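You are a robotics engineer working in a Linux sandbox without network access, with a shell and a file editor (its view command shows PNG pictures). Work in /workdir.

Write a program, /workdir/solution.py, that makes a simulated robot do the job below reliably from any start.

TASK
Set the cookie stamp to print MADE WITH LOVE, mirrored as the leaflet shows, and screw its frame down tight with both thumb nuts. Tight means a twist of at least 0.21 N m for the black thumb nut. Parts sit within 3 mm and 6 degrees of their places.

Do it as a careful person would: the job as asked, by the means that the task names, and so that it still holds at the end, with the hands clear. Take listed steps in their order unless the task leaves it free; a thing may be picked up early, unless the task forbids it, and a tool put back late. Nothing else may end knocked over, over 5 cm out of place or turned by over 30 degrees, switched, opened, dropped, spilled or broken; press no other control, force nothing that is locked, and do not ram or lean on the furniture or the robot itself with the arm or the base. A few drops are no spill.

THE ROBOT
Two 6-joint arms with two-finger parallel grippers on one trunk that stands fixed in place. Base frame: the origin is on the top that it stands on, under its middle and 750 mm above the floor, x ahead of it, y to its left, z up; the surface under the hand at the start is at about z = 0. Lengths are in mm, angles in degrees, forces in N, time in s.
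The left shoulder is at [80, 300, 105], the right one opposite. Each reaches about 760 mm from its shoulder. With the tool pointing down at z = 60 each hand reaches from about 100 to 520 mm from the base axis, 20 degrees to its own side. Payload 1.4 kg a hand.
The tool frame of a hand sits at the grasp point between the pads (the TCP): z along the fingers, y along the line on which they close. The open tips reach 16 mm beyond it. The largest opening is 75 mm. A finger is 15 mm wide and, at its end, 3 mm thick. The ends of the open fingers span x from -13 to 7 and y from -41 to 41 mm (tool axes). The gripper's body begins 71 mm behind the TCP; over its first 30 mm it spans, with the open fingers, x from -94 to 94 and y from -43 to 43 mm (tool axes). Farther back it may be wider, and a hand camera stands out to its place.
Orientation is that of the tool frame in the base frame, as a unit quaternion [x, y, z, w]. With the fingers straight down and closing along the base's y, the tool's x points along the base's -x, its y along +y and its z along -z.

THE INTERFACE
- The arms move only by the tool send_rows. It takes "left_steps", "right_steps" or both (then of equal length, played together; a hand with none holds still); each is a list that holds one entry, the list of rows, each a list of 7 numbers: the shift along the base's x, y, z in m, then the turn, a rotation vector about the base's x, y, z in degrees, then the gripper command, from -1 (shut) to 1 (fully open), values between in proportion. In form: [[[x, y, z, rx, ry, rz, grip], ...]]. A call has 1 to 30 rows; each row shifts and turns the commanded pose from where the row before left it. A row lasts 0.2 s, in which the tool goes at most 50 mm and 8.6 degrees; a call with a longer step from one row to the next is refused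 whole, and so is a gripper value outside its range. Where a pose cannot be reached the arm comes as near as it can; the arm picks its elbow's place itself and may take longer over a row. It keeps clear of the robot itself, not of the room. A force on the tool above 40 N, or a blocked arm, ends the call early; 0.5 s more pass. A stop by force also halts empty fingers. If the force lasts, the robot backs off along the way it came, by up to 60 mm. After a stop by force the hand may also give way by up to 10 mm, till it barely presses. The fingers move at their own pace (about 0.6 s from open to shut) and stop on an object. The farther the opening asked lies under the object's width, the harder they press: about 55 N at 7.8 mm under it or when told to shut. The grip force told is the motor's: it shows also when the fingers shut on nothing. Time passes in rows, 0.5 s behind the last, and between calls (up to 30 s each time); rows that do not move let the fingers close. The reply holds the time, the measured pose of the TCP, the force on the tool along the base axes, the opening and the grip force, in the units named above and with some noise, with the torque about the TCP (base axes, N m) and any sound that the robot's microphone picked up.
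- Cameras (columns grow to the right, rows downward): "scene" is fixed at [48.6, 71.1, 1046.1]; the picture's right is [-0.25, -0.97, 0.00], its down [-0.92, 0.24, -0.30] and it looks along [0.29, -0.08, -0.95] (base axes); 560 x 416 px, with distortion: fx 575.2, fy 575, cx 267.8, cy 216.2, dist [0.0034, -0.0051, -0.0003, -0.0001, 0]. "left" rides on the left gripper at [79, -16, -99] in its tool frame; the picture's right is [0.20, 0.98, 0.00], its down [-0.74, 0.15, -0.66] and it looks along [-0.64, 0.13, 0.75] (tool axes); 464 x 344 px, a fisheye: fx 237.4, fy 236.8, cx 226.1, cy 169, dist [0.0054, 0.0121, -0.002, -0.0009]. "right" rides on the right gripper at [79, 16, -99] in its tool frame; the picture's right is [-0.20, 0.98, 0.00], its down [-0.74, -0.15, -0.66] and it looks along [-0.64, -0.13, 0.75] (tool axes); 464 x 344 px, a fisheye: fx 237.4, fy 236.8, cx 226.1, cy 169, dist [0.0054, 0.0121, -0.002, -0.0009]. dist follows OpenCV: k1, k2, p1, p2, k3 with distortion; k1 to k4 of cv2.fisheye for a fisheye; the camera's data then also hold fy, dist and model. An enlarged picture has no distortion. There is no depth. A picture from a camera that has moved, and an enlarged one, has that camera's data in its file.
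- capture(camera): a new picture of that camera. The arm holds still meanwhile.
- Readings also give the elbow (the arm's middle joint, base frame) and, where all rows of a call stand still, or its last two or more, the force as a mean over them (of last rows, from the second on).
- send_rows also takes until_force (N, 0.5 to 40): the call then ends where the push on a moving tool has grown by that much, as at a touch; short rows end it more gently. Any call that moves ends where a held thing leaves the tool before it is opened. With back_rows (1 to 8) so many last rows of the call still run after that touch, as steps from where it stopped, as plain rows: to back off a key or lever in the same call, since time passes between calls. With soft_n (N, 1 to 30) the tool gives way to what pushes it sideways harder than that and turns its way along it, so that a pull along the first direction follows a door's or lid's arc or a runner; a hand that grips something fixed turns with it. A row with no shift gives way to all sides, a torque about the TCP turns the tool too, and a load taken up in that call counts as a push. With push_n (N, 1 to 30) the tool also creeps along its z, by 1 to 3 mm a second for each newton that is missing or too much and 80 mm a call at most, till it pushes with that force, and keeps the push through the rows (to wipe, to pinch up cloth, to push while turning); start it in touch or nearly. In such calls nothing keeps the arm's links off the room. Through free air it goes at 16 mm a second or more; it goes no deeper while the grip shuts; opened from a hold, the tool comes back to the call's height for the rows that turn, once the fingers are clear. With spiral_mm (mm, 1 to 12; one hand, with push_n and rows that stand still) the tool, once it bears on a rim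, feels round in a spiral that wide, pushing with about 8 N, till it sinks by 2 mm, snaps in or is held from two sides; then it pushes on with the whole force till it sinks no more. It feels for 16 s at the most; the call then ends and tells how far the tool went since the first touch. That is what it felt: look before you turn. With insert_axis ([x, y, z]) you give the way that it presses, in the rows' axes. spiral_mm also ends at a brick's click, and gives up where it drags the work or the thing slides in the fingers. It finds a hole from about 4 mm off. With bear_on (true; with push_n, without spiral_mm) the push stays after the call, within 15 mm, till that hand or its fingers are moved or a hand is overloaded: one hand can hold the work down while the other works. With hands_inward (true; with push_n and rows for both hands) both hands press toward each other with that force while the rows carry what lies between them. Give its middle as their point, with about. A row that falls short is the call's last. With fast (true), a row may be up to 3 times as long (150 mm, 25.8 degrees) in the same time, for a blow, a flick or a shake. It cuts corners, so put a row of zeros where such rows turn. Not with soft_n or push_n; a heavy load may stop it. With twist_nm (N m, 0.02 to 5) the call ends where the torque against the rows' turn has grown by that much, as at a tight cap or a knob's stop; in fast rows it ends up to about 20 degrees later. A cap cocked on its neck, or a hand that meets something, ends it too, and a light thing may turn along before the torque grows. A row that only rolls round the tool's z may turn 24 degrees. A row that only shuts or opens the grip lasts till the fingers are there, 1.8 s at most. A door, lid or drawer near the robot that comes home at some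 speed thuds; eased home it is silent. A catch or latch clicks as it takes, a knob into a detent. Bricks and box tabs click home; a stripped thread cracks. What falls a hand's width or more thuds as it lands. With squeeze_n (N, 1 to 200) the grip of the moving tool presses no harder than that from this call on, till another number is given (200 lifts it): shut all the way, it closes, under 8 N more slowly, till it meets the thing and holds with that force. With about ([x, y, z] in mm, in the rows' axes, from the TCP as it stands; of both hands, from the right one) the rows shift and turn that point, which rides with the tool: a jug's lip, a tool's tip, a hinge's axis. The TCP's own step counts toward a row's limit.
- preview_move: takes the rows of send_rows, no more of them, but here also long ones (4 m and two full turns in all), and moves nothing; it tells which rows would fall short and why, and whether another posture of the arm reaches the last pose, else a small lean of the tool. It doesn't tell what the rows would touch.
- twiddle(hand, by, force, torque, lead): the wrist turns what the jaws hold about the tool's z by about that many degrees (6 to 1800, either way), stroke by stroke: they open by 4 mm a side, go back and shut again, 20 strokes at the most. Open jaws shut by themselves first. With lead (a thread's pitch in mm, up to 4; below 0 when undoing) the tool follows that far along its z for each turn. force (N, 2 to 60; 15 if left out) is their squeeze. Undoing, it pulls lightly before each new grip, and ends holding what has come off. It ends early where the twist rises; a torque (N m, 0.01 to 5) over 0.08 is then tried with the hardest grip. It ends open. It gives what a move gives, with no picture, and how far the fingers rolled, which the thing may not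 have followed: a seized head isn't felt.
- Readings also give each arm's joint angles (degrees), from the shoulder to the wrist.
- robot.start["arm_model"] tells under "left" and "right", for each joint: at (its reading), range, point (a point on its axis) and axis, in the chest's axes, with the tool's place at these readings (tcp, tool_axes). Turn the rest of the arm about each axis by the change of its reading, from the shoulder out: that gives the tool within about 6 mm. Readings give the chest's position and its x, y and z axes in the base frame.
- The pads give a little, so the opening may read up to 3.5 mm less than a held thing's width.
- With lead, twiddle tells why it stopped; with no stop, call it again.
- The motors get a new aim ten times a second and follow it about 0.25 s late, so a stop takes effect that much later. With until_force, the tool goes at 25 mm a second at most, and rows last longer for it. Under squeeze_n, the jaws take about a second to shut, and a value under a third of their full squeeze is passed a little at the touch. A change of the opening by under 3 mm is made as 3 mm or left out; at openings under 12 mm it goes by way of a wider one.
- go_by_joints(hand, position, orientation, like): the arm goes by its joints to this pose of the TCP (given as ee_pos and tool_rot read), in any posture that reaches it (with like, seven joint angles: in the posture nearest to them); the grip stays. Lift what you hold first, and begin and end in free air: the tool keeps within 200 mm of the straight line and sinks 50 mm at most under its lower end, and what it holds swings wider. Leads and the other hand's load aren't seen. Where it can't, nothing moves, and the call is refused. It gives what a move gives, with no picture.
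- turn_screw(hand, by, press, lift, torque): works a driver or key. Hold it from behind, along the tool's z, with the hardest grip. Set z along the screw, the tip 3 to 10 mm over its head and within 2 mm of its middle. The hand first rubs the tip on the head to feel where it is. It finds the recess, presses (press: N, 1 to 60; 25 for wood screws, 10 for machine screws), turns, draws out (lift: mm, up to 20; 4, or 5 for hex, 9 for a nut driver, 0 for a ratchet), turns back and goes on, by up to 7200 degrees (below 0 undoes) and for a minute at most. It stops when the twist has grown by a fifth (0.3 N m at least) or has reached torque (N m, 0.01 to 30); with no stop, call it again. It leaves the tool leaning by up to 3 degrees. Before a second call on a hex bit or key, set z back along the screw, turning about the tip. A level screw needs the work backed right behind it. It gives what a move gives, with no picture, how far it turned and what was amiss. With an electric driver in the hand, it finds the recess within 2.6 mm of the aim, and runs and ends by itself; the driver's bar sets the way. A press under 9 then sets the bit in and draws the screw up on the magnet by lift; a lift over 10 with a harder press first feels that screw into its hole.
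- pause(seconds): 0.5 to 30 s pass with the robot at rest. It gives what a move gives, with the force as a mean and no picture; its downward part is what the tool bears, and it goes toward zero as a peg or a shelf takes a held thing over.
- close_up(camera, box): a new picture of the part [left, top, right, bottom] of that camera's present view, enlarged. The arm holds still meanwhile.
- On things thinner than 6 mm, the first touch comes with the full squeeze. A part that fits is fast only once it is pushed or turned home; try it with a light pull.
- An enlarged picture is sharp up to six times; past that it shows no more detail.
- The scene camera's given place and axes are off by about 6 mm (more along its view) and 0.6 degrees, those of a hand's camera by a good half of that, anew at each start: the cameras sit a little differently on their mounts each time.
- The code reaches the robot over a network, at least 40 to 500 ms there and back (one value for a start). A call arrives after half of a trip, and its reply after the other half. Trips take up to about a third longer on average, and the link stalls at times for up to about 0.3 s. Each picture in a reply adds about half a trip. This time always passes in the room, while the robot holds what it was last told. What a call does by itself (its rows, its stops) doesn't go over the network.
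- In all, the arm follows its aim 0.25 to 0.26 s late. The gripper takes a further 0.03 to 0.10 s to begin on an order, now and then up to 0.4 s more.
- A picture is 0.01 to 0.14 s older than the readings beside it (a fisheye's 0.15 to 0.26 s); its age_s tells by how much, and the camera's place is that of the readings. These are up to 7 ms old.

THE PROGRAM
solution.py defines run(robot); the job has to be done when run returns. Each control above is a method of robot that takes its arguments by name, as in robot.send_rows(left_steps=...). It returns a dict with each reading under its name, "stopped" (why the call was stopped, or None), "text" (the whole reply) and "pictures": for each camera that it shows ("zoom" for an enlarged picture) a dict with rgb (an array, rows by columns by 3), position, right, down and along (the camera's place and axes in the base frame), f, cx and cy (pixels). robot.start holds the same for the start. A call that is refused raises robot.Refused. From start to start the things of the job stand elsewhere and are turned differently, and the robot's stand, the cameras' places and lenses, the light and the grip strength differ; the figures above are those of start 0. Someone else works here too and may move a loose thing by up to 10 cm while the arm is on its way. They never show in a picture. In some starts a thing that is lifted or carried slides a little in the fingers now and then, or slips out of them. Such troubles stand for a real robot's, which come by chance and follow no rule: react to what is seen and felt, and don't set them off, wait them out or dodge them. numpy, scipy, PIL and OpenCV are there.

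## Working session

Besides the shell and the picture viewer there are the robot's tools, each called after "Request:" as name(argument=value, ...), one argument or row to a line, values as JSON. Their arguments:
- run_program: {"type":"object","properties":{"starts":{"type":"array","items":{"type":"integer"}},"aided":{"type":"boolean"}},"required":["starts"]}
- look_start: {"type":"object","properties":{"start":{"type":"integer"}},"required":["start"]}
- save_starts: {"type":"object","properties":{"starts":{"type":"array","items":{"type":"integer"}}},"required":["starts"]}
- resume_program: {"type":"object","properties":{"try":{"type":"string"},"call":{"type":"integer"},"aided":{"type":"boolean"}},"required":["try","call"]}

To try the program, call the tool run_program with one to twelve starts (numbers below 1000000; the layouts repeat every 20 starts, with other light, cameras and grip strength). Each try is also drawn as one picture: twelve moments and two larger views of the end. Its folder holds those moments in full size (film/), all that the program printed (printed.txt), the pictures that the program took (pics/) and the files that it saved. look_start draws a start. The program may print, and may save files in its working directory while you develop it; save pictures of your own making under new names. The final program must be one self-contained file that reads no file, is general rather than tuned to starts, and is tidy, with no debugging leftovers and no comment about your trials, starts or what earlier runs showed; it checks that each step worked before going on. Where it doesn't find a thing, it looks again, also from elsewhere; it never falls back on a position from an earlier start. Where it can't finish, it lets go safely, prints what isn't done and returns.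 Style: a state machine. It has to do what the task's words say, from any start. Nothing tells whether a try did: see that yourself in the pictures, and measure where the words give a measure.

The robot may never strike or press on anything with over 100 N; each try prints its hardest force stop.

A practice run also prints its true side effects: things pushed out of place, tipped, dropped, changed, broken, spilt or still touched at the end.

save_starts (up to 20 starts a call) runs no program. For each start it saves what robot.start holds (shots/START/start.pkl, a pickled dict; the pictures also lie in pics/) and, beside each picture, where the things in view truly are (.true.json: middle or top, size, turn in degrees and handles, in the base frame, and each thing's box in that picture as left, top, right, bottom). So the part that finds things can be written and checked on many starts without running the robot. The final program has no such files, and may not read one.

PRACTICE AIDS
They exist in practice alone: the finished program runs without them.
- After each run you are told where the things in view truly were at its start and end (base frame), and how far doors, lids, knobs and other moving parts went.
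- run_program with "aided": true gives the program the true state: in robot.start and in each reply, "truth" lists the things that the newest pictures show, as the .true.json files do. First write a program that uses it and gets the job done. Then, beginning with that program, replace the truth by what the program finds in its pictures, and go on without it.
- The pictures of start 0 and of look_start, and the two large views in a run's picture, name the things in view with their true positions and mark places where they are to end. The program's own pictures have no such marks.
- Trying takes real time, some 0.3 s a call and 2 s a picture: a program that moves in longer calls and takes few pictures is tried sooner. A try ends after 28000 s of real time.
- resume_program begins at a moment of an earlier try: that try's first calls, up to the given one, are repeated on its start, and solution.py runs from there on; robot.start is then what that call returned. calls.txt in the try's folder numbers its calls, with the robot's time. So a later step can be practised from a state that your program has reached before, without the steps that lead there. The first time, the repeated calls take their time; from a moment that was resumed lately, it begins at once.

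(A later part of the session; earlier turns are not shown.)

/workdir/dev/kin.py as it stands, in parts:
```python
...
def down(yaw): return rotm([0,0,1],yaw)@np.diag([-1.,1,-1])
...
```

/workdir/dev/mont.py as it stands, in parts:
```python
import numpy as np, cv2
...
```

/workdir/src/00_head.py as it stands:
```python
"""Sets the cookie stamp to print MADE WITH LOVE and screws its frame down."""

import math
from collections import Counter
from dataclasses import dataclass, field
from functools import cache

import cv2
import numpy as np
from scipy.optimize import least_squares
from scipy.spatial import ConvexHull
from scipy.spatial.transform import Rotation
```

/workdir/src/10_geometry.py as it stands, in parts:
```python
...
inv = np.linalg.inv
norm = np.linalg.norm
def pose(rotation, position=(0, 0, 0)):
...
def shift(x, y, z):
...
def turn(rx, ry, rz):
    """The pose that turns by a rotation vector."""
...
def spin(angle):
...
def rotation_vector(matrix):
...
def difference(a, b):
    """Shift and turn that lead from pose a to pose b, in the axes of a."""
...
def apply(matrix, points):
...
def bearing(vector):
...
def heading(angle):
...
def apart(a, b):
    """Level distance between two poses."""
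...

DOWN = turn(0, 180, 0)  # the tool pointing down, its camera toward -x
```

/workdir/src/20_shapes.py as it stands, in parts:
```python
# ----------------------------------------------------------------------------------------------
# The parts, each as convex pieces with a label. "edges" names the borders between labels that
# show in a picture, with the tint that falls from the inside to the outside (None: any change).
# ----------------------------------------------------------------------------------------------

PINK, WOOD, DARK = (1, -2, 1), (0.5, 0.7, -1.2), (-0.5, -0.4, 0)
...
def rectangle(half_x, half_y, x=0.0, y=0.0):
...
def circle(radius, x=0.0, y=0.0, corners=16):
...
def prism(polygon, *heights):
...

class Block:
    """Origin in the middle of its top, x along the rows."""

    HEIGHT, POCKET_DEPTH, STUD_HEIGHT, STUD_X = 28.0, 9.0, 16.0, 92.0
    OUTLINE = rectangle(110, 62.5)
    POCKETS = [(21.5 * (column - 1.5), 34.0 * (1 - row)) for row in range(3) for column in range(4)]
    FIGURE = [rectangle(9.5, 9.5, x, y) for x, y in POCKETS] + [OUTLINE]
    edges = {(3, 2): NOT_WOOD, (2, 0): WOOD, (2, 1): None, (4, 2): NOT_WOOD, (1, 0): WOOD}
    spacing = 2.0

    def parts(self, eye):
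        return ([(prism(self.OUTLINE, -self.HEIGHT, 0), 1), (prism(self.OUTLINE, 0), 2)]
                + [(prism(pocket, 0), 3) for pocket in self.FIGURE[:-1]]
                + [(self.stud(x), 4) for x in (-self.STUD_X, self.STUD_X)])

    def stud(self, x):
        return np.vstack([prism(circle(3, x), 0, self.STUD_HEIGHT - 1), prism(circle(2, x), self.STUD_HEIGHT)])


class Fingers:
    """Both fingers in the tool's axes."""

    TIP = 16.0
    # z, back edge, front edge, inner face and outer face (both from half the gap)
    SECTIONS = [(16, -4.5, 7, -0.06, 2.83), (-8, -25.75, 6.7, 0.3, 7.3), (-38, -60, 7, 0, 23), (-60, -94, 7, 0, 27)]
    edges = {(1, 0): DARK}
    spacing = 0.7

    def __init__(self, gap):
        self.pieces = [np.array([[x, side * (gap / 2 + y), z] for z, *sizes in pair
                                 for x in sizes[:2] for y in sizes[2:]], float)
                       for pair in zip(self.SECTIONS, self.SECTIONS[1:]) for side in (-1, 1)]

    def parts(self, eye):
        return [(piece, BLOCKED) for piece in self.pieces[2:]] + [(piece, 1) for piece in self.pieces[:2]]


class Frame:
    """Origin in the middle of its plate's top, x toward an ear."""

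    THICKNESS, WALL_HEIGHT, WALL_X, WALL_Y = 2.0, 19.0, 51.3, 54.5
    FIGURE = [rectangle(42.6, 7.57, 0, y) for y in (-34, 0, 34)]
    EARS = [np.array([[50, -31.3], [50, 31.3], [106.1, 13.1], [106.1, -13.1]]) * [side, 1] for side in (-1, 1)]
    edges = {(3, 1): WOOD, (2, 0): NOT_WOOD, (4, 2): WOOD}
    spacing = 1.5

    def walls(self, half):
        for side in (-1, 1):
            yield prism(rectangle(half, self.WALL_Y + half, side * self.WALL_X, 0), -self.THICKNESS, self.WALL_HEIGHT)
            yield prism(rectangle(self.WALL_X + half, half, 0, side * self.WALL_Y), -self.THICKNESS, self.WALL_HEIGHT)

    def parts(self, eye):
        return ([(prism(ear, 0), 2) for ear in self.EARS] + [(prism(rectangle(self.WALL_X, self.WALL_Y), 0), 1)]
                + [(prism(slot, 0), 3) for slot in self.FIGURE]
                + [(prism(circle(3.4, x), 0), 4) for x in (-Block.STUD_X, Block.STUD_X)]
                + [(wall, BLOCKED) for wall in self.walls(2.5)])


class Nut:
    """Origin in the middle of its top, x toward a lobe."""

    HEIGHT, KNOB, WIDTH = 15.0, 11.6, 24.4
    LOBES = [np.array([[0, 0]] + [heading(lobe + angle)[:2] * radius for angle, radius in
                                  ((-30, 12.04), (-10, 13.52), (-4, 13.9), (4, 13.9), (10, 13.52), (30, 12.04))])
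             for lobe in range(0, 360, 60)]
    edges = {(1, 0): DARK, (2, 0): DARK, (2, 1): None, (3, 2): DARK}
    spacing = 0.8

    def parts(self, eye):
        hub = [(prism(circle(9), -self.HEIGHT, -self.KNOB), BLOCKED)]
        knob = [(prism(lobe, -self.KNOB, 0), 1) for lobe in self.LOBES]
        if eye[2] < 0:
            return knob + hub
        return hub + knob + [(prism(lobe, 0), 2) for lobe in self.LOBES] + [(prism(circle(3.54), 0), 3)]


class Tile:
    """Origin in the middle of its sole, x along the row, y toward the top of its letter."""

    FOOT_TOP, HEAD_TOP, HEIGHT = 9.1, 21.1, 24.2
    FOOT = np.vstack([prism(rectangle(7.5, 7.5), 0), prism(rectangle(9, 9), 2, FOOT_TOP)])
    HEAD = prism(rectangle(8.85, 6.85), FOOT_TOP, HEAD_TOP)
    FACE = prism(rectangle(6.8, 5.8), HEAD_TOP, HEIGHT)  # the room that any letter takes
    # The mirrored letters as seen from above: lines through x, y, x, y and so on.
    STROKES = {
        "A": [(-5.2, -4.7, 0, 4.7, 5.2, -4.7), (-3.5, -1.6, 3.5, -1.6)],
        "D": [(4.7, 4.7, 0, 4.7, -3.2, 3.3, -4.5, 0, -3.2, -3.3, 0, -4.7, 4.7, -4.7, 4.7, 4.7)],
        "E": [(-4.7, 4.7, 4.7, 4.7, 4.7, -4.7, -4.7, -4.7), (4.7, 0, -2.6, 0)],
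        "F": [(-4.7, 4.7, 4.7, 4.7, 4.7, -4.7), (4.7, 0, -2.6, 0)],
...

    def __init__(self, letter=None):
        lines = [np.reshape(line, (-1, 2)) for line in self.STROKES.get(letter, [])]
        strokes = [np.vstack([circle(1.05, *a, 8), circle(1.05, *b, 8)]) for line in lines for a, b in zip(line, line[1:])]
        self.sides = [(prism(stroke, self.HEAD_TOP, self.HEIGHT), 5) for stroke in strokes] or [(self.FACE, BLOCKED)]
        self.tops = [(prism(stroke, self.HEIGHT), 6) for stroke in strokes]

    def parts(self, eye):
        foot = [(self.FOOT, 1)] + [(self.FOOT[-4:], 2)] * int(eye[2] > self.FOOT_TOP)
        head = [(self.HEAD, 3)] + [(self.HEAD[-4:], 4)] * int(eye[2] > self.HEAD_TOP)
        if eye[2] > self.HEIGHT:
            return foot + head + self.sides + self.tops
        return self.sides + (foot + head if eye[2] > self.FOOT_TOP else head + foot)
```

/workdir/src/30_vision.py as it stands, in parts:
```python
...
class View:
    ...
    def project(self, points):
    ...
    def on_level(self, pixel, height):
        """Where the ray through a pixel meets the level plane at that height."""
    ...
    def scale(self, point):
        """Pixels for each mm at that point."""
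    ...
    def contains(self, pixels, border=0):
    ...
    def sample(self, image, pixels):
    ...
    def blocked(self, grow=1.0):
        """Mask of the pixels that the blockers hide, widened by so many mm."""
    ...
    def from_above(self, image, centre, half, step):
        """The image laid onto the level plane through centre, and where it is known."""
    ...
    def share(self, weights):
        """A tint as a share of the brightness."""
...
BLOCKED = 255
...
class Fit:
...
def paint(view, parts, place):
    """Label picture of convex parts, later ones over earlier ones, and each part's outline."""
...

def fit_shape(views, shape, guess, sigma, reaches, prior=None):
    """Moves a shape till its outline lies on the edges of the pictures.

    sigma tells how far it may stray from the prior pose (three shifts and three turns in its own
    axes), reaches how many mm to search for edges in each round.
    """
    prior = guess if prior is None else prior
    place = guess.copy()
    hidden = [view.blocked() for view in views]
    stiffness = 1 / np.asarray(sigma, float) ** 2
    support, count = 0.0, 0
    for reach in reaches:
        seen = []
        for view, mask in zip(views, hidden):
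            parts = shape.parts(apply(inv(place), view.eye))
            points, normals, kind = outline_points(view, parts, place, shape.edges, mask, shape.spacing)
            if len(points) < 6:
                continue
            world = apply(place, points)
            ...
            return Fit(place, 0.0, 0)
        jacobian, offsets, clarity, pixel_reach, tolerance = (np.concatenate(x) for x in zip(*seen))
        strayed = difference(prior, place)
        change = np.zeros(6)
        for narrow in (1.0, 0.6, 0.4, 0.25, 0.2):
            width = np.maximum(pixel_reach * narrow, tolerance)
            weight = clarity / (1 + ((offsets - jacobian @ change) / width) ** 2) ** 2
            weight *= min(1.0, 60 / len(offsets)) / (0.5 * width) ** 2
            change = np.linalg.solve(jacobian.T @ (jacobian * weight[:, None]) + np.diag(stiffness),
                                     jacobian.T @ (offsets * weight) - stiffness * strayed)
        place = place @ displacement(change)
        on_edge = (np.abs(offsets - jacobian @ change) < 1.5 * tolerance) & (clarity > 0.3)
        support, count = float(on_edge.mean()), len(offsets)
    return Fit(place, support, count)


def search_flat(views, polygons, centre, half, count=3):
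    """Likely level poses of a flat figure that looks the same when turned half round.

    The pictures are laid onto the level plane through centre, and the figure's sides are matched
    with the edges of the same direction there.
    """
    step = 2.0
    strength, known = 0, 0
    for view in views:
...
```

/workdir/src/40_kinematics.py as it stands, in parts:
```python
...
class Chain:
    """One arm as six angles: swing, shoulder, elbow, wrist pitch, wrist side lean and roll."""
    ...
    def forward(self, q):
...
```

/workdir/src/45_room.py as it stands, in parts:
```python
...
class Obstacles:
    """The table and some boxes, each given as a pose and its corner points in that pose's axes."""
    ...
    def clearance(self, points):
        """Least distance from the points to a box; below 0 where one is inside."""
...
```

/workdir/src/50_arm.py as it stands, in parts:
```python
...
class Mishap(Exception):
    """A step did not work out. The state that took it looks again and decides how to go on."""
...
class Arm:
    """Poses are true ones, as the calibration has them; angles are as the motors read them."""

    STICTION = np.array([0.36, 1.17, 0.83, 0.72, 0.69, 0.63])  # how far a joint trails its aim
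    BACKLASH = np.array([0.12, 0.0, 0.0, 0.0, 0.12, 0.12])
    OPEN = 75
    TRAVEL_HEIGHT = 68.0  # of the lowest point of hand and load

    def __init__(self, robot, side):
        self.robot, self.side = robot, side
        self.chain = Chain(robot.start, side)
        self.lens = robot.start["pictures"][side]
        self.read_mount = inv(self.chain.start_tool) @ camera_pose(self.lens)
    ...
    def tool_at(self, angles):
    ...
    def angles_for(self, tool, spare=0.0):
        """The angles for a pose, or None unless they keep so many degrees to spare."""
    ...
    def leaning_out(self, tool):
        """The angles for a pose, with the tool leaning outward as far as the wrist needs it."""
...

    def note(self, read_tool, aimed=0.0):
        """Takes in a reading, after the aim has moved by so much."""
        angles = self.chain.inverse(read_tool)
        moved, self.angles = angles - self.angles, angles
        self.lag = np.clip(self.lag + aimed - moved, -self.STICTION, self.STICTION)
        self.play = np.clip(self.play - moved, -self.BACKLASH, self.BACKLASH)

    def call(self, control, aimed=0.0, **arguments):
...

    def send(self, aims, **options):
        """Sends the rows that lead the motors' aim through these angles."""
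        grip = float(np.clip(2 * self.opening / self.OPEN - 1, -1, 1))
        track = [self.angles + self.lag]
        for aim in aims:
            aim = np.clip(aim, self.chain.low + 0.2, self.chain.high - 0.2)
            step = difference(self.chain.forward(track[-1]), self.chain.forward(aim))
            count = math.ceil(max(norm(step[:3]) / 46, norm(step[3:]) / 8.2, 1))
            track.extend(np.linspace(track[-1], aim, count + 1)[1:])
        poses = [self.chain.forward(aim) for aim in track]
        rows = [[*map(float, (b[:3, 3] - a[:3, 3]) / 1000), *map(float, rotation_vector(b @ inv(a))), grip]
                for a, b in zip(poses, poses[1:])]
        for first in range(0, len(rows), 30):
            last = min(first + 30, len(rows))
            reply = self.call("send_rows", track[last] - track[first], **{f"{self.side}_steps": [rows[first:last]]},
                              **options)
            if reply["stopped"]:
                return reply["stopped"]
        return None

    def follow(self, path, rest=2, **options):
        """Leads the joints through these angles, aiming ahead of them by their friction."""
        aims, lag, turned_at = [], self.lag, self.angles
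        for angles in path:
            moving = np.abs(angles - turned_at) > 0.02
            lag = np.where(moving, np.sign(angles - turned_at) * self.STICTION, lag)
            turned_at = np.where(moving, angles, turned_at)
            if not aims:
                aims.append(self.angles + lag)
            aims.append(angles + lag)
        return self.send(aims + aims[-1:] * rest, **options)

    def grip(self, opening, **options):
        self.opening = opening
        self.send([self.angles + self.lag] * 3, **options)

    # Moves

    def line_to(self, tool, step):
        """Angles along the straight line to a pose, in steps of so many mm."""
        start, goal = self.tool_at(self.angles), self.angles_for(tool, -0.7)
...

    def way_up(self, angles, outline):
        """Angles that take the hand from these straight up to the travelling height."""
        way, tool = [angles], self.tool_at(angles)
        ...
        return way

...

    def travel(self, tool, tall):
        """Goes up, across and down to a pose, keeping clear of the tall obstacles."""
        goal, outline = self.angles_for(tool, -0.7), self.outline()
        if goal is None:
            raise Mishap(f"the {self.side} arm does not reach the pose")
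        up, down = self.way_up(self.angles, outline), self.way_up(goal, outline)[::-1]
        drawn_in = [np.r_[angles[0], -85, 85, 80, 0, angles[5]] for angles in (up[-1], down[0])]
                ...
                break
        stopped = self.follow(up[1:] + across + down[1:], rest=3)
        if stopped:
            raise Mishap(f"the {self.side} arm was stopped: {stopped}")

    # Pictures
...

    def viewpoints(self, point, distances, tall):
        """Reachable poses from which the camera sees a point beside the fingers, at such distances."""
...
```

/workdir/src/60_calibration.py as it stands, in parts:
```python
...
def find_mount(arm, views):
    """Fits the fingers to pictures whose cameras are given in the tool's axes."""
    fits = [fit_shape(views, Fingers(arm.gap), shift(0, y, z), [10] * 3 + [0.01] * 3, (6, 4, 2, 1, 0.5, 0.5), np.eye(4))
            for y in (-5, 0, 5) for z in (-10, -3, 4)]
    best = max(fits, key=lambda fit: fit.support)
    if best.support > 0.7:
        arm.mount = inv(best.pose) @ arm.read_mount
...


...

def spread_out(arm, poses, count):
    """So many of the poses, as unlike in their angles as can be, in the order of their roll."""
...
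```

View /workdir/view/a.png

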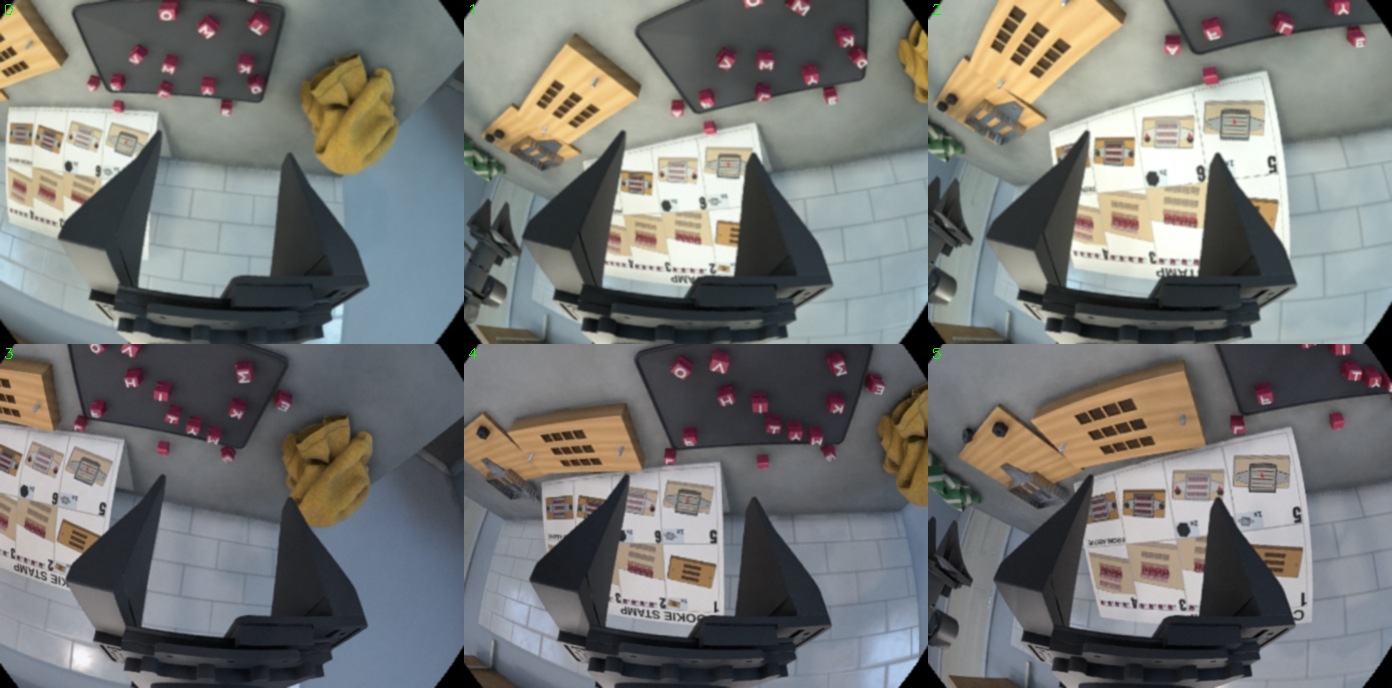

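```bash
cd /workdir
python - <<'EOF'
s=open('src/20_shapes.py').read()
s=s.replace('''# The parts, each as convex pieces with a label. "edges" names the borders between labels that
# show in a picture, with the tint that falls from the inside to the outside (None: any change).
''','''# The shapes of things. "parts" gives convex pieces with a label, in the order to paint them in.
# "edges" names the borders between labels that show in a picture, with the tint that falls from
# the inside to the outside (None: any change). "solids" are what a hand has to keep clear of.
''')
s=s.replace('''class Block:
''','''def rims(half_x, half_y, half_width, *heights):
    """Four walls along the sides of a rectangle."""
    return [prism(wall, *heights) for side in (-1, 1)
            for wall in (rectangle(half_width, half_y + half_width, side * half_x, 0),
                         rectangle(half_x + half_width, half_width, 0, side * half_y))]


@dataclass(eq=False)
class Grasp:
    tool: np.ndarray  # in the axes of the thing
    width: float
    exact: bool  # fit for setting the thing into its place


def pinch(point, yaw, tilt, depth, forward=0.0):
    """A tool pose that closes along y turned by yaw, with the fingertips so deep past the point."""
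    return shift(*point) @ spin(yaw) @ turn(0, tilt, 0) @ DOWN @ shift(forward, 0, depth - Fingers.TIP)


class Slab:
    """Something flat that lies on the table, with the origin in the middle of its underside."""

    spacing = 3.0

    def __init__(self, name, outline, height, tint, solids):
        self.name, self.outline, self.height, self.solids = name, outline, height, solids
        self.edges = {(1, 0): tint}

    def parts(self, eye):
        return [(prism(self.outline, 0, self.height), 1)]


TRAY = Slab("tray", rectangle(135, 87.5), 6.0, DARK, [prism(rectangle(135, 87.5), 0, 4), *rims(132, 84.5, 3, 0, 9)])
BOARD = Slab("board", rectangle(115, 100), 10.0, WOOD, [prism(rectangle(115, 100), 0, 10)])


class Leaflet:
    """Origin in the middle of its lower edge, z up the sheet, x through it."""

    name = "leaflet"
    LEAN, HALF_WIDTH, LENGTH = 30.5, 211.0, 304.0
    solids = [prism(rectangle(40, HALF_WIDTH, 40, 0), 0, LENGTH)]
    edges = {(1, 0): None}
    spacing = 4.0

    def parts(self, eye):
        return [(prism(rectangle(0, self.HALF_WIDTH), 0, self.LENGTH), 1)]


class Block:
''',1)
s=s.replace('''    HEIGHT, POCKET_DEPTH, STUD_HEIGHT, STUD_X = 28.0, 9.0, 16.0, 92.0
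''','''    name = "block"
    HEIGHT, POCKET_DEPTH, STUD_HEIGHT, STUD_X = 28.0, 9.0, 16.0, 92.0
''')
s=s.replace('''    spacing = 2.0

    def parts(self, eye):
        return ([(prism(self.OUTLINE, -self.HEIGHT, 0), 1), (prism(self.OUTLINE, 0), 2)]
                + [(prism(pocket, 0), 3) for pocket in self.FIGURE[:-1]]
                + [(self.stud(x), 4) for x in (-self.STUD_X, self.STUD_X)])

    def stud(self, x):
        return np.vstack([prism(circle(3, x), 0, self.STUD_HEIGHT - 1), prism(circle(2, x), self.STUD_HEIGHT)])
''','''    spacing = 2.0

    def __init__(self):
        studs = [np.vstack([prism(circle(3, x), 0, self.STUD_HEIGHT - 1), prism(circle(2, x), self.STUD_HEIGHT)])
                 for x in (-self.STUD_X, self.STUD_X)]
        self.solids = [prism(self.OUTLINE, -self.HEIGHT, 0), *studs]

    def parts(self, eye):
        return ([(self.solids[0], 1), (prism(self.OUTLINE, 0), 2)]
                + [(prism(pocket, 0), 3) for pocket in self.FIGURE[:-1]] + [(stud, 4) for stud in self.solids[1:]])
''')
s=s.replace('''    THICKNESS, WALL_HEIGHT, WALL_X, WALL_Y = 2.0, 19.0, 51.3, 54.5
''','''    name = "frame"
    THICKNESS, WALL_HEIGHT, WALL_X, WALL_Y = 2.0, 19.0, 51.3, 54.5
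    SQUEEZE, SYMMETRY, RESTS = 55, 180, [np.eye(4)]
''')
s=s.replace('''    def walls(self, half):
        for side in (-1, 1):
            yield prism(rectangle(half, self.WALL_Y + half, side * self.WALL_X, 0), -self.THICKNESS, self.WALL_HEIGHT)
            yield prism(rectangle(self.WALL_X + half, half, 0, side * self.WALL_Y), -self.THICKNESS, self.WALL_HEIGHT)
''','''    def __init__(self):
        self.walls = rims(self.WALL_X, self.WALL_Y, 2, -self.THICKNESS, self.WALL_HEIGHT)
        self.solids = self.walls + [prism(plate, -self.THICKNESS, 0)
                                    for plate in (rectangle(self.WALL_X, self.WALL_Y), *self.EARS)]
        self.grasps = [Grasp(pinch((x * side, y * side, self.WALL_HEIGHT), yaw + flip, tilt, 12 - abs(tilt) / 10), 3, True)
                       for x, y, yaw in ((0, self.WALL_Y, 0), (self.WALL_X, 0, 90))
                       for side in (-1, 1) for flip in (0, 180) for tilt in (0, -10, -20, 10)]
''')
s=s.replace("+ [(wall, BLOCKED) for wall in self.walls(2.5)])","+ [(wall, BLOCKED) for wall in self.walls])")
s=s.replace('''    HEIGHT, KNOB, WIDTH = 15.0, 11.6, 24.4
''','''    name = "thumb nut"
    HEIGHT, KNOB, WIDTH = 15.0, 11.6, 24.4
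    SQUEEZE, SYMMETRY, RESTS = 30, 60, [np.eye(4)]
''')
s=s.replace('''    spacing = 0.8

    def parts(self, eye):
        hub = [(prism(circle(9), -self.HEIGHT, -self.KNOB), BLOCKED)]
''','''    spacing = 0.8

    def __init__(self):
        self.solids = [prism(circle(14), -self.KNOB, 0), prism(circle(9), -self.HEIGHT, -self.KNOB)]
        self.grasps = [Grasp(pinch((0, 0, -4), yaw, tilt, 4.5), self.WIDTH, tilt == 0)
                       for yaw in range(0, 360, 60) for tilt in range(-60, 61, 10)]

    def parts(self, eye):
        hub = [(self.solids[1], BLOCKED)]
''')
s=s.replace('''    FOOT = np.vstack(''','''    SQUEEZE = 25
    RESTS = [np.eye(4), turn(0, 90.5, 0), turn(0, -90.5, 0), turn(100, 0, 0), turn(-100, 0, 0), turn(180, 0, 0)]
    FOOT = np.vstack(''')
s=s.replace('''    def __init__(self, letter=None):
        lines =''','''    solids = [FOOT, HEAD, FACE]

    def __init__(self, letter=None):
        self.letter, self.name = letter, f"tile {letter or 'with its letter hidden'}"
        self.SYMMETRY = 180 if letter in ("H", "I", "O", None) else 360
        lines =''').replace("    spacing = 0.7\n\n    solids","    spacing = 0.7\n    solids")
s=s.replace('''        self.tops = [(prism(stroke, self.HEIGHT), 6) for stroke in strokes]
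''','''        self.tops = [(prism(stroke, self.HEIGHT), 6) for stroke in strokes]
        around = range(-180, 180, 10)
        self.grasps = (
            [Grasp(pinch((0, 0, 17 + max(tilt / 20, -tilt / 10)), yaw, tilt, 4, 1.5), 13.7, True)
             for yaw in (0, 180) for tilt in range(-30, 21, 10)]
            + [Grasp(pinch((0, 0, 13), yaw, tilt, 3.5), 17.8, False) for yaw in (-90, 90) for tilt in around]
            + [Grasp(pinch((0, 0, 6.5), yaw, tilt, 3.5), 18.0, False) for yaw in (0, 180) for tilt in around
               if abs(tilt) > 30])
''')
open('src/20_shapes.py','w').write(s)

s=open('src/10_geometry.py').read()
s=s.replace('''DOWN = turn''','''def nearest_turn(place, like, symmetry):
    """The same place of a symmetric thing, turned about its z to lie nearest to another pose."""
    return min((place @ spin(angle) for angle in range(0, 360, symmetry)), key=lambda other: -other[:3, 0] @ like[:3, 0])


def raised(tool, rise):
    """The tool pose moved up, though never along the line on which the fingers close."""
    up = np.array([0, 0, 1]) - tool[2, 1] * tool[:3, 1]
    return shift(*up * rise / up[2]) @ tool


DOWN = turn''')
open('src/10_geometry.py','w').write(s)

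s=open('src/50_arm.py').read()
a=s.index('    def send(self');b=s.index('    def way_up(')
s=s[:a]+'''    def send(self, aims, **options):
        """Sends the rows that lead the motors' aim through these angles."""
        grip = float(np.clip(2 * self.opening / self.OPEN - 1, -1, 1))
        track = [self.angles + self.lag]
        for aim in aims:
            aim = np.clip(aim, self.chain.low + 0.2, self.chain.high - 0.2)
            step = difference(self.chain.forward(track[-1]), self.chain.forward(aim))
            count = math.ceil(max(norm(step[:3]) / 46, norm(step[3:]) / 8.2, 1))
            track.extend(np.linspace(track[-1], aim, count + 1)[1:])
        rows, told = [], self.chain.forward(track[0])
        for wanted in map(self.chain.forward, track[1:]):
            # The robot keeps so many digits of a row; the next row makes up for the rest.
            step = np.round((wanted[:3, 3] - told[:3, 3]) / 1000, 4)
            roll = np.round(rotation_vector(wanted @ inv(told)), 2)
            told = pose((turn(*roll) @ told)[:3, :3], told[:3, 3] + 1000 * step)
            rows.append([*step.tolist(), *roll.tolist(), grip])
        for first in range(0, len(rows), 30):
            last = min(first + 30, len(rows))
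            reply = self.call("send_rows", track[last] - track[first], **{f"{self.side}_steps": [rows[first:last]]},
                              **options)
            if reply["stopped"]:
                self.lag = np.zeros(6)
                raise Mishap(f"the {self.side} arm was stopped: {reply['stopped']}")

    def leading(self, path):
        """Aims that lead the joints through these angles, ahead of them by their friction."""
        aims, lag, turned_at = [], self.lag, self.angles
        for angles in path:
            moving = np.abs(angles - turned_at) > 0.1
            lag = np.where(moving, np.sign(angles - turned_at) * self.DRAG, lag)
            turned_at = np.where(moving, angles, turned_at)
            if not aims:
                aims.append(self.angles + lag)
            aims.append(angles + lag)
        return aims

    def follow(self, path, rest=2, **options):
        aims = self.leading(path)
        self.send(aims + aims[-1:] * rest, **options)

    def grip(self, opening, squeeze=200):
        self.opening = opening
        self.send([self.angles + self.lag] * 3, squeeze_n=squeeze)

    # Short moves

    def steps(self, start, goal, step):
        """Angles from start to goal, so many mm of the tool's way apart."""
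        way = difference(self.tool_at(start), self.tool_at(goal))
        return list(np.linspace(start, goal, math.ceil(max(norm(way[:3]) / step, norm(way[3:]) / 6, 1)) + 1)[1:])

    def above(self, angles, rise):
        return self.leaning_out(raised(self.tool_at(angles), rise))

    def swung(self, angles, point, height):
        """The angles with only the shoulder turned, till a point of the tool is at that height."""
        angles = angles.copy()
        for _ in range(3):
            x, y, z = apply(self.tool_at(angles), point)
            angles[1] += math.degrees((z - height) / (norm([x, y] - self.chain.foot) - self.chain.shoulder[0]))
        return angles

    def lift(self, rise):
        self.follow(self.steps(self.angles, self.above(self.angles, rise), 7))

    def settle(self, goal, rise):
        """Comes down to these angles from so many mm above them.

        The joints stick and slip in small moves, but end alike after a longer slide. So those that
        the way down hardly turns first back off and come again. What is still missing afterward
        tells where the aim really lies, and the next try is the better for it.
        """
        top = self.above(goal, rise)
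        sliding = np.abs(goal - top) > self.SLIDE
        outward = np.where(np.abs(goal - self.chain.high) < 45, 1, -1)
        sense = np.where(sliding, np.sign(goal - top), outward)
        goal, push = goal + sense * self.BACKLASH, sense * self.DRAG
        top = np.where(sliding, top, goal)
        ready = top + push * np.where(sliding, 0.6, 1)
        backed = np.where(sliding, ready, top - push - sense * self.SLIDE)
        self.send(self.leading(self.steps(self.angles, top, 10)) + [backed, backed, (backed + 3 * ready) / 4, ready, ready]
                  + [angles + push for angles in self.steps(top, goal, 6)] + [goal + push, goal + push, goal])
        self.lag = np.zeros(6)

    # Long moves

'''+s[b:]
s=s.replace('''    STICTION = np.array([0.36, 1.17, 0.83, 0.72, 0.69, 0.63])  # how far a joint trails its aim
''','''    STICTION = np.array([0.38, 1.2, 0.9, 0.76, 0.72, 0.66])  # how far the aim can stray from a joint at rest
    DRAG = np.array([0.3, 1.05, 0.85, 0.72, 0.68, 0.63])  # how far a joint trails its aim after a slide
    SLIDE = 0.8
''')
s=s.replace('''    def travel(self, tool, tall):
        """Goes up, across and down to a pose, keeping clear of the tall obstacles."""
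        goal, outline = self.angles_for(tool, -0.7), self.outline()
        if goal is None:
            raise Mishap(f"the {self.side} arm does not reach the pose")
''','''    def travel(self, goal, tall):
        """Goes up, across and down to these angles, keeping clear of the tall obstacles."""
        outline = self.outline()
''')
s=s.replace('''        stopped = self.follow(up[1:] + across + down[1:], rest=3)
        if stopped:
            raise Mishap(f"the {self.side} arm was stopped: {stopped}")
''','''        self.follow(up[1:] + across + down[1:], rest=3)
''')
a=s.index('    def viewpoints(')
s=s[:a]+'''    def viewpoints(self, point, distances, tall, slant=15):
        """Angles at which the camera sees a point from such distances, by slant off the tool's z."""
        eye, outline = self.mount[:3, 3], self.outline()
        outward = bearing(point[:2] - self.chain.foot)
        for distance in distances:
            target = eye * [1, 0, 1] + turn(0, -slant, 0)[:3, 2] * distance
            for azimuth in range(-105, 106, 35):
                for lean in (0, 12, 24, 36, 48):
                    axes = turn(*heading(outward - 90) * lean) @ spin(outward + azimuth) @ DOWN
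                    tool = shift(*point) @ axes @ shift(*-target)
                    angles = self.angles_for(tool, 2)
                    if angles is not None:
                        points = apply(tool, outline)
                        if points[:, 2].min() > self.TRAVEL_HEIGHT - 10 and tall.clearance(points) > 25:
                            yield angles
'''
s=s.replace('''    def note(self''','''    def note(self''')
open('src/50_arm.py','w').write(s)

s=open('src/60_calibration.py').read()
a=s.index('def spread_out')
s=s[:a]+'''def spread_out(choices, count):
    """So many of these angles, as unlike each other as can be, in the order of their roll."""
    weighted = np.array(choices) * [2, 1, 1, 1, 1.5, 0.6]
    chosen = [int(np.argmin([abs(sum(angles[1:4]) - 90) + 0.1 * abs(angles[5]) for angles in choices]))]
    while len(chosen) < min(count, len(choices)):
        chosen.append(int(norm(weighted[:, None] - weighted[chosen], axis=2).min(axis=1).argmax()))
    return sorted((choices[i] for i in chosen), key=lambda angles: angles[5])
'''
open('src/60_calibration.py','w').write(s)
EOF
cd dev && python - <<'EOF'
from lib import *
s=pickle.load(open('/workdir/shots/0/start.pkl','rb'))
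c=Chain(s,'left');print(c.low,c.high,c.links,c.shoulder,c.foot)
for g in Tile('A').grasps[:6]:
    p=apply(g.tool,Fingers(13.7).pieces[0]);print(p[:,2].min().round(1),p[p[:,2].argsort()[:4]][:,[0,2]].ravel(), g.tool[:3,2])
EOF
```

```text
[-173.   -178.    -11.76  -74.24  -88.   -118.01] [148.    28.   161.24 101.76  88.   117.99] (np.float64(264.0587434644042), np.float64(252.2499950445986), np.float64(74.04511703616727)) (np.float64(20.000999975001243), np.float64(105.0)) [ 60.1 299.9]
12.3 [-5.36 12.29 -5.36 12.29  4.6  18.04  4.6  18.04] [ 0.5   0.   -0.87]
12.3 [-6.62 12.33 -6.62 12.33  4.19 16.27  4.19 16.27] [ 0.34  0.   -0.94]
12.6 [-7.68 12.58 -7.68 12.58  3.65 14.58  3.65 14.58] [ 0.17  0.   -0.98]
13.0 [ 3.  13.   3.  13.  -8.5 13.  -8.5 13. ] [ 0.  0. -1.]
13.0 [ 2.26 13.04  2.26 13.04 -9.07 15.04 -9.07 15.04] [-0.17  0.   -0.98]
13.2 [ 1.45 13.22  1.45 13.22 -9.36 17.15 -9.36 17.15] [-0.34  0.   -0.94]
```

```bash
cd /workdir && cat dev/t_nut.py | head -30; cat dev/t_frame.py | sed -n 1,16p; python - <<'EOF'
import json,glob
for k in range(20):
    seen={}
    for f in glob.glob(f'/workdir/shots/{k}/pics/*.true.json'):
        for t in json.load(open(f))['things']:
            if 'nut' in t['name'] or 'frame' in t['name']: seen[tuple(t['centre'])]=(t['name'][:1],[int(x) for x in t['centre']],int(t['yaw']),t['tilt'])
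    print(k,*seen.values())
EOF
```

```text
from lib import *
class N:
    edges={(1,0):DARK,(2,0):DARK,(2,1):None,(3,2):DARK};spacing=.7
    def __init__(s,d,e=None): s.d=d
    def parts(s,eye):
        r5,r10,r20,r30,h,hr=s.d
        prof=[(-30,r30),(-20,r20),(-10,r10),(-5,r5),(0,14),(5,r5),(10,r10),(20,r20),(30,r30)]
        pet=[np.array([[0,0]]+[heading(k+a)[:2]*r for a,r in prof]) for k in range(0,360,60)]
        return [(prism(circle(9),-15,-12),BLOCKED)]+[(prism(p,-h,0),1) for p in pet]+[(prism(p,0),2) for p in pet]+[(prism(circle(hr,0,0,24),0),3)]
d0=[13.8,13.2,12,11.6,12,3.3]
items=[]
for run in ['005_start0','005_start9','005_start8']:
    d=pickle.load(open(f'/workdir/runs/{run}/right.pkl','rb'));c=Chain(d['start'],'right')
    mount=inv(c.start_tool)@campose(d['start']['pictures']['right'])
    for e in d['pics'][15:]:
        if 'nut' not in e['tag']: continue
        C=campose(e['pic']);v=View(e['pic'],C,[apply(C@inv(mount)@shift(5,2,-5),p) for p in Fingers(75).pieces])
        g=cv2.GaussianBlur(v.rgb.sum(2),(0,0),5);g[v.blocked(4)]=999;g[:90]=999;g[-90:]=999;g[:,:90]=999;g[:,-90:]=999
        m,_,uv,_=cv2.minMaxLoc(g)
        if m>120: continue
        p=v.on_level(uv,28)
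        H=[spin(y) for y in(0,20,40)]+[turn(*(heading(a)*45))@spin(a) for a in range(0,360,45)]
        fs=[fit_shape([v],N(d0),shift(*p)@h,[10,10,10,8,8,20],[4,3,2,1,.6,.4]) for h in H];f=max(fs,key=lambda f:f.support)
        print(run,[round(f.support,2) for f in fs],f.pose[:3,3],round(lean_of(f.pose),1))
        if f.support>.5: items.append([[v],f.pose,None])
d=refine_dims(items,N,d0,dsig=1,reach=.8,rounds=5)
print([round(lean_of(T),1) for _,T,_ in items])
mont([overlay(v[0],N(d),T,2,20,.6) for v,T,_ in items[:15]],'a.png',5,380)
from lib import *
class Fr:
    edges={(3,1):WOOD,(2,0):NOT_WOOD,(4,2):WOOD};spacing=1.5
    def __init__(s,d,e=None): s.d=d
    def parts(s,eye):
        sx,sy,ex,e0,e1,hr=s.d
        P=[(prism(np.array([[k*50,-e0],[k*50,e0],[k*ex,e1],[k*ex,-e1]]),0),2) for k in(-1,1)]
        P+=[(prism(rectangle(54,54),0),1)]+[(prism(rectangle(sx,sy,0,y),0),3) for y in(-34,0,34)]
        P+=[(prism(circle(hr,x,0,24),0),4) for x in(-92,92)]
        P+=[(prism(rectangle(2.5,57,k*54,0),0,20),BLOCKED) for k in(-1,1)]+[(prism(rectangle(57,2.5,0,k*54),0,20),BLOCKED) for k in(-1,1)]
        return P
d0=[42,7.5,106,30,14,3.5]
FIG=[rectangle(42,7.5,0,y) for y in(-34,0,34)]
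if __name__=='__main__':
  items=[];ims=[]
  for run in ['005_start0','005_start9','005_start8']:
0 ('f', [382, -365, 21], -90, 0) ('b', [273, -378, 18], 142, 0) ('b', [265, -436, 18], -105, 0)
1 ('f', [382, -383, 21], -96, 0) ('b', [280, -307, 18], 65, 0) ('b', [267, -485, 18], -56, 0)
2 ('f', [376, -269, 21], -94, 0) ('b', [244, -275, 18], -118, 0) ('b', [280, -175, 18], 34, 0)
3 ('f', [379, -353, 21], -87, 0) ('b', [301, -424, 18], 92, 0) ('b', [272, -264, 18], -179, 0)
4 ('f', [435, -365, 21], -87, 0) ('b', [301, -368, 18], 153, 0) ('b', [346, -436, 18], 28, 0)
5 ('f', [436, -329, 21], -180, 0) ('b', [403, -215, 18], 162, 0) ('b', [292, -281, 18], 169, 0)
6 ('f', [499, -344, 21], -3, 0) ('b', [327, -231, 18], -10, 0) ('b', [294, -319, 12], -51, 52)
7 ('f', [414, -357, 21], -94, 0) ('b', [304, -259, 18], -166, 0) ('b', [294, -366, 18], -118, 0)
8 ('f', [428, -285, 21], -96, 0) ('b', [284, -209, 8], -109, 0) ('b', [339, -323, 18], 94, 0)
9 ('f', [389, -313, 21], -88, 0) ('b', [271, -194, 12], 2, 46) ('b', [270, -397, 18], 33, 0)
10 ('f', [430, -359, 21], -87, 0) ('b', [320, -265, 18], 85, 0) ('b', [317, -439, 18], 154, 0)
11 ('f', [432, -315, 21], -90, 0) ('b', [281, -192, 8], -93, 0) ('b', [307, -325, 18], -6, 0)
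12 ('f', [438, -224, 21], -89, 0) ('b', [287, -150, 11], 81, 33) ('b', [350, -278, 18], -8, 0)
13 ('f', [384, -403, 21], -89, 0) ('b', [277, -394, 18], -178, 0) ('b', [271, -308, 18], 150, 0)
14 ('f', [359, -365, 21], -81, 0) ('b', [258, -319, 18], -72, 0) ('b', [232, -384, 18], 8, 0)
15 ('f', [432, -415, 21], -90, 0) ('b', [313, -458, 18], -59, 0) ('b', [284, -315, 10], 147, 27)
16 ('f', [498, -314, 20], 22, 5) ('b', [299, -139, 10], 90, 23) ('b', [313, -337, 18], 43, 0)
17 ('f', [438, -258, 21], -93, 0) ('b', [309, -195, 18], -128, 0) ('b', [320, -359, 18], -110, 0)
18 ('f', [503, -357, 20], 168, 5) ('b', [313, -273, 18], 40, 0) ('b', [298, -214, 13], -81, 50)
19 ('f', [382, -365, 21], -90, 0) ('b', [292, -420, 18], 81, 0) ('b', [243, -242, 12], 142, 48)
```

```bash
cd /workdir && python - <<'EOF'
s=open('src/30_vision.py').read()
s=s.replace('''def fit_shape(views, shape, guess, sigma, reaches, prior=None):
    """Moves a shape till its outline lies on the edges of the pictures.

    sigma tells how far it may stray from the prior pose (three shifts and three turns in its own
    axes), reaches how many mm to search for edges in each round.
    """''','''def fit_shape(views, shape, guess, sigma, reaches, prior=None, axes=np.eye(3)):
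    """Moves a shape till its outline lies on the edges of the pictures.

    sigma tells how far it may stray from the prior pose (three shifts and three turns in the given
    axes), reaches how many mm to search for edges in each round.
    """''')
s=s.replace('''    stiffness = 1 / np.asarray(sigma, float) ** 2
''','''    into_axes = np.kron(np.eye(2), axes.T @ prior[:3, :3]) / np.asarray(sigma, float)[:, None]
    stiffness = into_axes.T @ into_axes
''')
s=s.replace("(jacobian * weight[:, None]) + np.diag(stiffness),","(jacobian * weight[:, None]) + stiffness,").replace("- stiffness * strayed)","- stiffness @ strayed)")
s=s.replace('''def search_flat(''','''def best_fit(views, shape, guesses, sigma, reaches, good_enough=1.0, **options):
    """The best supported of the fits from several guesses."""
    best = Fit(np.eye(4), -1.0, 0)
    for guess in guesses:
        fit = fit_shape(views, shape, guess, sigma, reaches, **options)
        best = max(best, fit, key=lambda each: each.support * min(1.0, each.count / 30))
        if best.support >= good_enough:
            break
    return best


def search_flat(''')
open('src/30_vision.py','w').write(s)
s=open('src/60_calibration.py').read()
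s=s.replace('''    fits = [fit_shape(views, Fingers(arm.gap), shift(0, y, z), [10] * 3 + [0.01] * 3, (6, 4, 2, 1, 0.5, 0.5), np.eye(4))
            for y in (-5, 0, 5) for z in (-10, -3, 4)]
    best = max(fits, key=lambda fit: fit.support)
''','''    guesses = [shift(0, y, z) for y in (0, -5, 5) for z in (-3, -10, 4)]
    best = best_fit(views, Fingers(arm.gap), guesses, [10] * 3 + [0.01] * 3, (6, 4, 2, 1, 0.5, 0.5), prior=np.eye(4))
''')
open('src/60_calibration.py','w').write(s)
EOF
cat > src/65_finding.py <<'EOF'


# ----------------------------------------------------------------------------------------------
# Finding things in pictures
# ----------------------------------------------------------------------------------------------

BLOCK, FRAME, NUT, LEAFLET = Block(), Frame(), Nut(), Leaflet()
TILES = {letter: Tile(letter) for letter in [None, *Tile.STROKES]}
COARSE, FINE = (5, 3.5, 2, 1.2, 0.7, 0.5), (2, 1.2, 0.7, 0.5)


@dataclass(eq=False)
class Thing:
    shape: object
    pose: np.ndarray

    @property
    def hulls(self):
        return [apply(self.pose, solid) for solid in self.shape.solids]

    @property
    def points(self):
        return np.vstack(self.hulls)

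    @property
    def middle(self):
        return (self.points.min(axis=0) + self.points.max(axis=0)) / 2

    def surroundings(self, margin):
        return self.middle + prism(rectangle(1, 1), -1, 1) * (np.ptp(self.points, axis=0) / 2 + margin)


def resting(shape, axes, point):
    """The pose with these axes in which a shape stands on that point."""
    thing = Thing(shape, pose(axes[:3, :3]))
    return pose(axes[:3, :3], np.asarray(point) - [*thing.middle[:2], thing.points[:, 2].min()])


def patches(view, mask, height, areas):
    """Points on a level under those patches of a mask that no known thing explains."""
    mask = cv2.morphologyEx((mask & ~view.blocked(4.0)).astype(np.uint8), cv2.MORPH_OPEN, np.ones((3, 3), np.uint8))
    _, _, stats, middles = cv2.connectedComponentsWithStats(mask)
    for size, middle in zip(stats[1:, cv2.CC_STAT_AREA], middles[1:]):
        point = view.on_level(middle, height)
        steep = view.eye[2] - height > 0.45 * norm(view.eye - point)
        if steep and 130 < point[0] < 600 and abs(point[1]) < 620 and areas[0] < size / view.scale(point) ** 2 < areas[1]:
            yield point


def pink_patches(view):
    mask = cv2.morphologyEx((view.share(PINK) > 0.2).astype(np.uint8), cv2.MORPH_CLOSE, np.ones((3, 3), np.uint8))
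    return patches(view, mask > 0, 14, (70, 4000))


def black_patches(view):
    brightness = view.rgb.max(axis=2)
    return patches(view, brightness < 0.5 * np.median(brightness[~view.blocked()]), 16, (200, 2500))


def find_flat(views, shape, figure, centre, half, depth=0.0):
    """Fits a level shape whose figure lies at the height of centre, so far above its origin."""
    guesses = [shift(0, 0, -depth) @ guess for guess in search_flat(views, figure, np.array(centre, float), half)]
    return best_fit(views, shape, guesses, [15, 15, 1, 0.3, 0.3, 5], (8, 5, 3, 2))


def find_leaflet(views):
    """The leaflet is the large sheet that is whiter than what lies around its outline."""
    axes = turn(0, Leaflet.LEAN, 0)
    places = np.array([[x, y, 0] for x in range(420, 620, 4) for y in range(-250, 201, 10)], float)

    def border(grow):
        half = Leaflet.HALF_WIDTH + grow
        return apply(axes, [[0, y, -grow] for y in range(-200, 201, 16)]
                     + [[0, y, z] for y in (-half, half) for z in range(15, 200, 20)])

    score = 0
    for view in views:
        whiteness, clear = np.log(view.rgb.min(axis=2) + 20), (~view.blocked(2.0)).astype(np.float32)
        inner, outer = (view.project(places[:, None] + border(grow)) for grow in (-6, 6))
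        seen = view.contains(inner) * view.contains(outer) * view.sample(clear, inner) * view.sample(clear, outer)
        score = score + (seen * np.clip(view.sample(whiteness, inner) - view.sample(whiteness, outer), -0.2, 0.2)).sum(axis=1)
    return fit_shape(views, LEAFLET, shift(*places[score.argmax()]) @ axes, [8, 10, 0.5, 0.3, 1, 2], (8, 5, 3))


def tile_guesses(view, point):
    """For each way to rest, the poses near a point in which a tile covers the most pink."""
    step, half, radius = 0.8, 44, 28
    pink, known = view.from_above(np.clip((view.share(PINK) - 0.08) / 0.25, 0, 1), point, half, step)
    votes = (2 * cv2.morphologyEx(pink, cv2.MORPH_CLOSE, np.ones((7, 7), np.uint8)) - 1) * known
    ray = (point - view.eye) / (point - view.eye)[2]
    for rest, period in ((0, 180), (1, 360), (3, 360), (5, 180)):
        found = []
        for yaw in range(0, period, 15):
            place = resting(TILES[None], spin(yaw) @ Tile.RESTS[rest], point - [0, 0, 12])
            stencil = np.zeros((2 * radius + 1, 2 * radius + 1), np.float32)
            for solid in (Tile.FOOT, Tile.HEAD):
                offsets = apply(place, solid) - point
                corners = np.round((offsets - ray * offsets[:, 2:])[:, :2] / step + radius).astype(np.int32)
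                cv2.fillConvexPoly(stencil, cv2.convexHull(corners), 1)
            stencil = 1.5 * stencil - 0.5 * cv2.dilate(stencil, np.ones((5, 5), np.uint8))
            _, score, _, corner = cv2.minMaxLoc(cv2.matchTemplate(votes, stencil, cv2.TM_CCORR))
            found.append((score, shift(*(np.array(corner) + radius) * step - half, 0) @ place))
        yield [place for _, place in sorted(found, key=lambda item: -item[0])[:period // 60]]


def read_letter(view, place):
    """The upright tile whose letter matches the picture, or None if none does so clearly."""
    zone = (paint(view, [(Tile.FACE, 1)], place)[0] > 0) & ~view.blocked()
    if zone.sum() < 150:
        return None
    shades = np.array([0, 0, 0, 0, 0, 0.45, 1], np.float32)
    matches = []
    for letter in Tile.STROKES:
        for yaw in range(0, TILES[letter].SYMMETRY, 180):
            tile = Thing(TILES[letter], place @ spin(yaw))
            labels = paint(view, tile.shape.parts(apply(inv(tile.pose), view.eye)), tile.pose)[0]
            drawn, seen = (image[zone & (labels > 0)] for image in (cv2.GaussianBlur(shades[labels], (0, 0), 1.2), view.rgb[..., 1]))
            matches.append((np.mean((drawn - drawn.mean()) * seen) / (drawn.std() * seen.std() + 1e-6), tile))
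    (second, _), (first, tile) = sorted(matches, key=lambda item: item[0])[-2:]
    return tile if first > 0.8 and first - second > 0.04 else None


def find_upright_tile(view, point):
    fit = best_fit([view], TILES[None], next(tile_guesses(view, point)), [6, 6, 4, 1.5, 1.5, 12], COARSE, 0.9)
    tile = read_letter(view, fit.pose) if fit.support > 0.6 else None
    if tile:
        tile.pose = fit_shape([view], tile.shape, tile.pose, [3, 3, 3, 1.5, 1.5, 5], FINE).pose
    return tile


def agreed_pose(views, shape, guesses, sigma):
    """The fit that holds up best in all the pictures, though their cameras be a little off."""
    best = Fit(np.eye(4), 0.0, 0)
    for guess in guesses:
        joint = fit_shape(views, shape, fit_shape(views[:1], shape, guess, sigma, COARSE).pose, sigma, COARSE[:4], guess)
        support = np.mean([fit_shape([view], shape, joint.pose, [2, 2, 1, 1, 1, 1], FINE).support for view in views])
        best = max(best, Fit(joint.pose, support, joint.count), key=lambda fit: fit.support)
    return best


def nut_guesses(point):
    """A nut lies flat, or leans on an edge."""
    flat = [spin(yaw) for yaw in (0, 20, 40)]
    leaning = [turn(*heading(azimuth) * 40) @ spin(azimuth) for azimuth in range(0, 360, 45)]
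    return [shift(*point) @ axes @ shift(0, 0, 6) for axes in flat + leaning]
EOF
cat > src/70_cell.py <<'EOF'


# ----------------------------------------------------------------------------------------------
# The workplace: both arms, and what is known of the things on the table
# ----------------------------------------------------------------------------------------------


class Workplace:
    TABLE = (np.eye(4), prism(rectangle(900, 900), -50, 0))
    NEAREST_LEAFLET = (shift(470, 0, 0) @ turn(0, Leaflet.LEAN, 0), prism(rectangle(40, 900, 40, 0), 0, Leaflet.LENGTH))

    def __init__(self, robot):
        self.left, self.right = self.arms = [Arm(robot, side) for side in ("left", "right")]
        self.arm = None  # the one at work; the other is parked
        self.things = []
        self.carried = self.held = self.grasp = None  # the thing in the hand, its pose there, and the grasp

    def every(self, kind):
        return [thing for thing in self.things if thing.shape is kind or type(thing.shape) is kind]

    def one(self, kind):
        return next(iter(self.every(kind)), None)

    @property
    def block(self):
        return self.one(BLOCK)

    def on_block(self, thing):
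        x, y, z = apply(inv(self.block.pose), thing.middle)
        return thing not in (self.block, self.carried) and abs(x) < 110 and abs(y) < 62.5 and z > -5

    def move_block(self, place):
        change = place @ inv(self.block.pose)
        for thing in [self.block, *filter(self.on_block, self.things)]:
            thing.pose = change @ thing.pose

    def obstacles(self, *apart_from):
        return Obstacles([self.TABLE] + [(thing.pose, solid) for thing in self.things if thing not in apart_from
                                         for solid in thing.shape.solids])

    @property
    def tall(self):
        leaflet = self.one(LEAFLET)
        return Obstacles([(leaflet.pose, Leaflet.solids[0]) if leaflet else self.NEAREST_LEAFLET])

    # Going places

    def park(self, arm):
        arm.travel(np.array([20 if arm is self.left else -20, -90, 80, 85, 0, 0.0]), self.tall)

    def use(self, arm):
        if arm is not self.arm:
            self.park(self.right if arm is self.left else self.left)
            self.arm = arm
        return arm

    def nearer_arm(self, point):
        if self.carried:
            return self.arm
        return min(self.arms, key=lambda arm: norm(point[:2] - arm.chain.foot) - 60 * (arm is self.arm))

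    def visit(self, point, distances, slants=(15,), unlike=()):
        """Brings a camera to see a point: from above, or from as far as can be from some views."""
        arm = self.use(self.nearer_arm(point))

        def merit(angles):
            eye = (arm.tool_at(angles) @ arm.mount)[:3, 3]
            sight = (eye - point) / norm(eye - point)
            novelty = min((norm(sight - (view.eye - point) / norm(view.eye - point)) for view in unlike), default=0)
            return sight[2] + novelty - norm(eye - point) / 600 - np.abs(angles - arm.angles).max() / 1500

        choices = [angles for slant in slants for angles in arm.viewpoints(point, distances, self.tall, slant)]
        if not choices:
            raise Mishap(f"no camera gets a view of {np.round(point)}")
        arm.travel(max(choices, key=merit), self.tall)

    # Looking

    def screened(self, view, *apart_from):
        """A copy of a view in which the known things that stand out of the table are masked."""
        view = copy.copy(view)
        view.blockers = view.blockers + [hull for thing in self.things for hull in thing.hulls
                                         if thing not in apart_from and not isinstance(thing.shape, (Slab, Leaflet))]
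        return view

    def look(self, points=None):
        if self.carried:
            self.carried.pose = self.arm.tool @ self.held
        return self.arm.look(points)

    def look_at(self, thing, margin):
        """An enlarged picture of a thing, with the others masked. The block hides what is sunk in it."""
        view = self.look(thing.surroundings(margin))
        if thing is self.block or not (thing is self.carried or self.on_block(thing)):
            return self.screened(view, thing, *[self.block] * (thing is self.carried))
        return self.screened(view, thing, self.block)
EOF
sed -i 's/^import math/import copy\nimport math/' src/00_head.py
```

```text
(no output)
```

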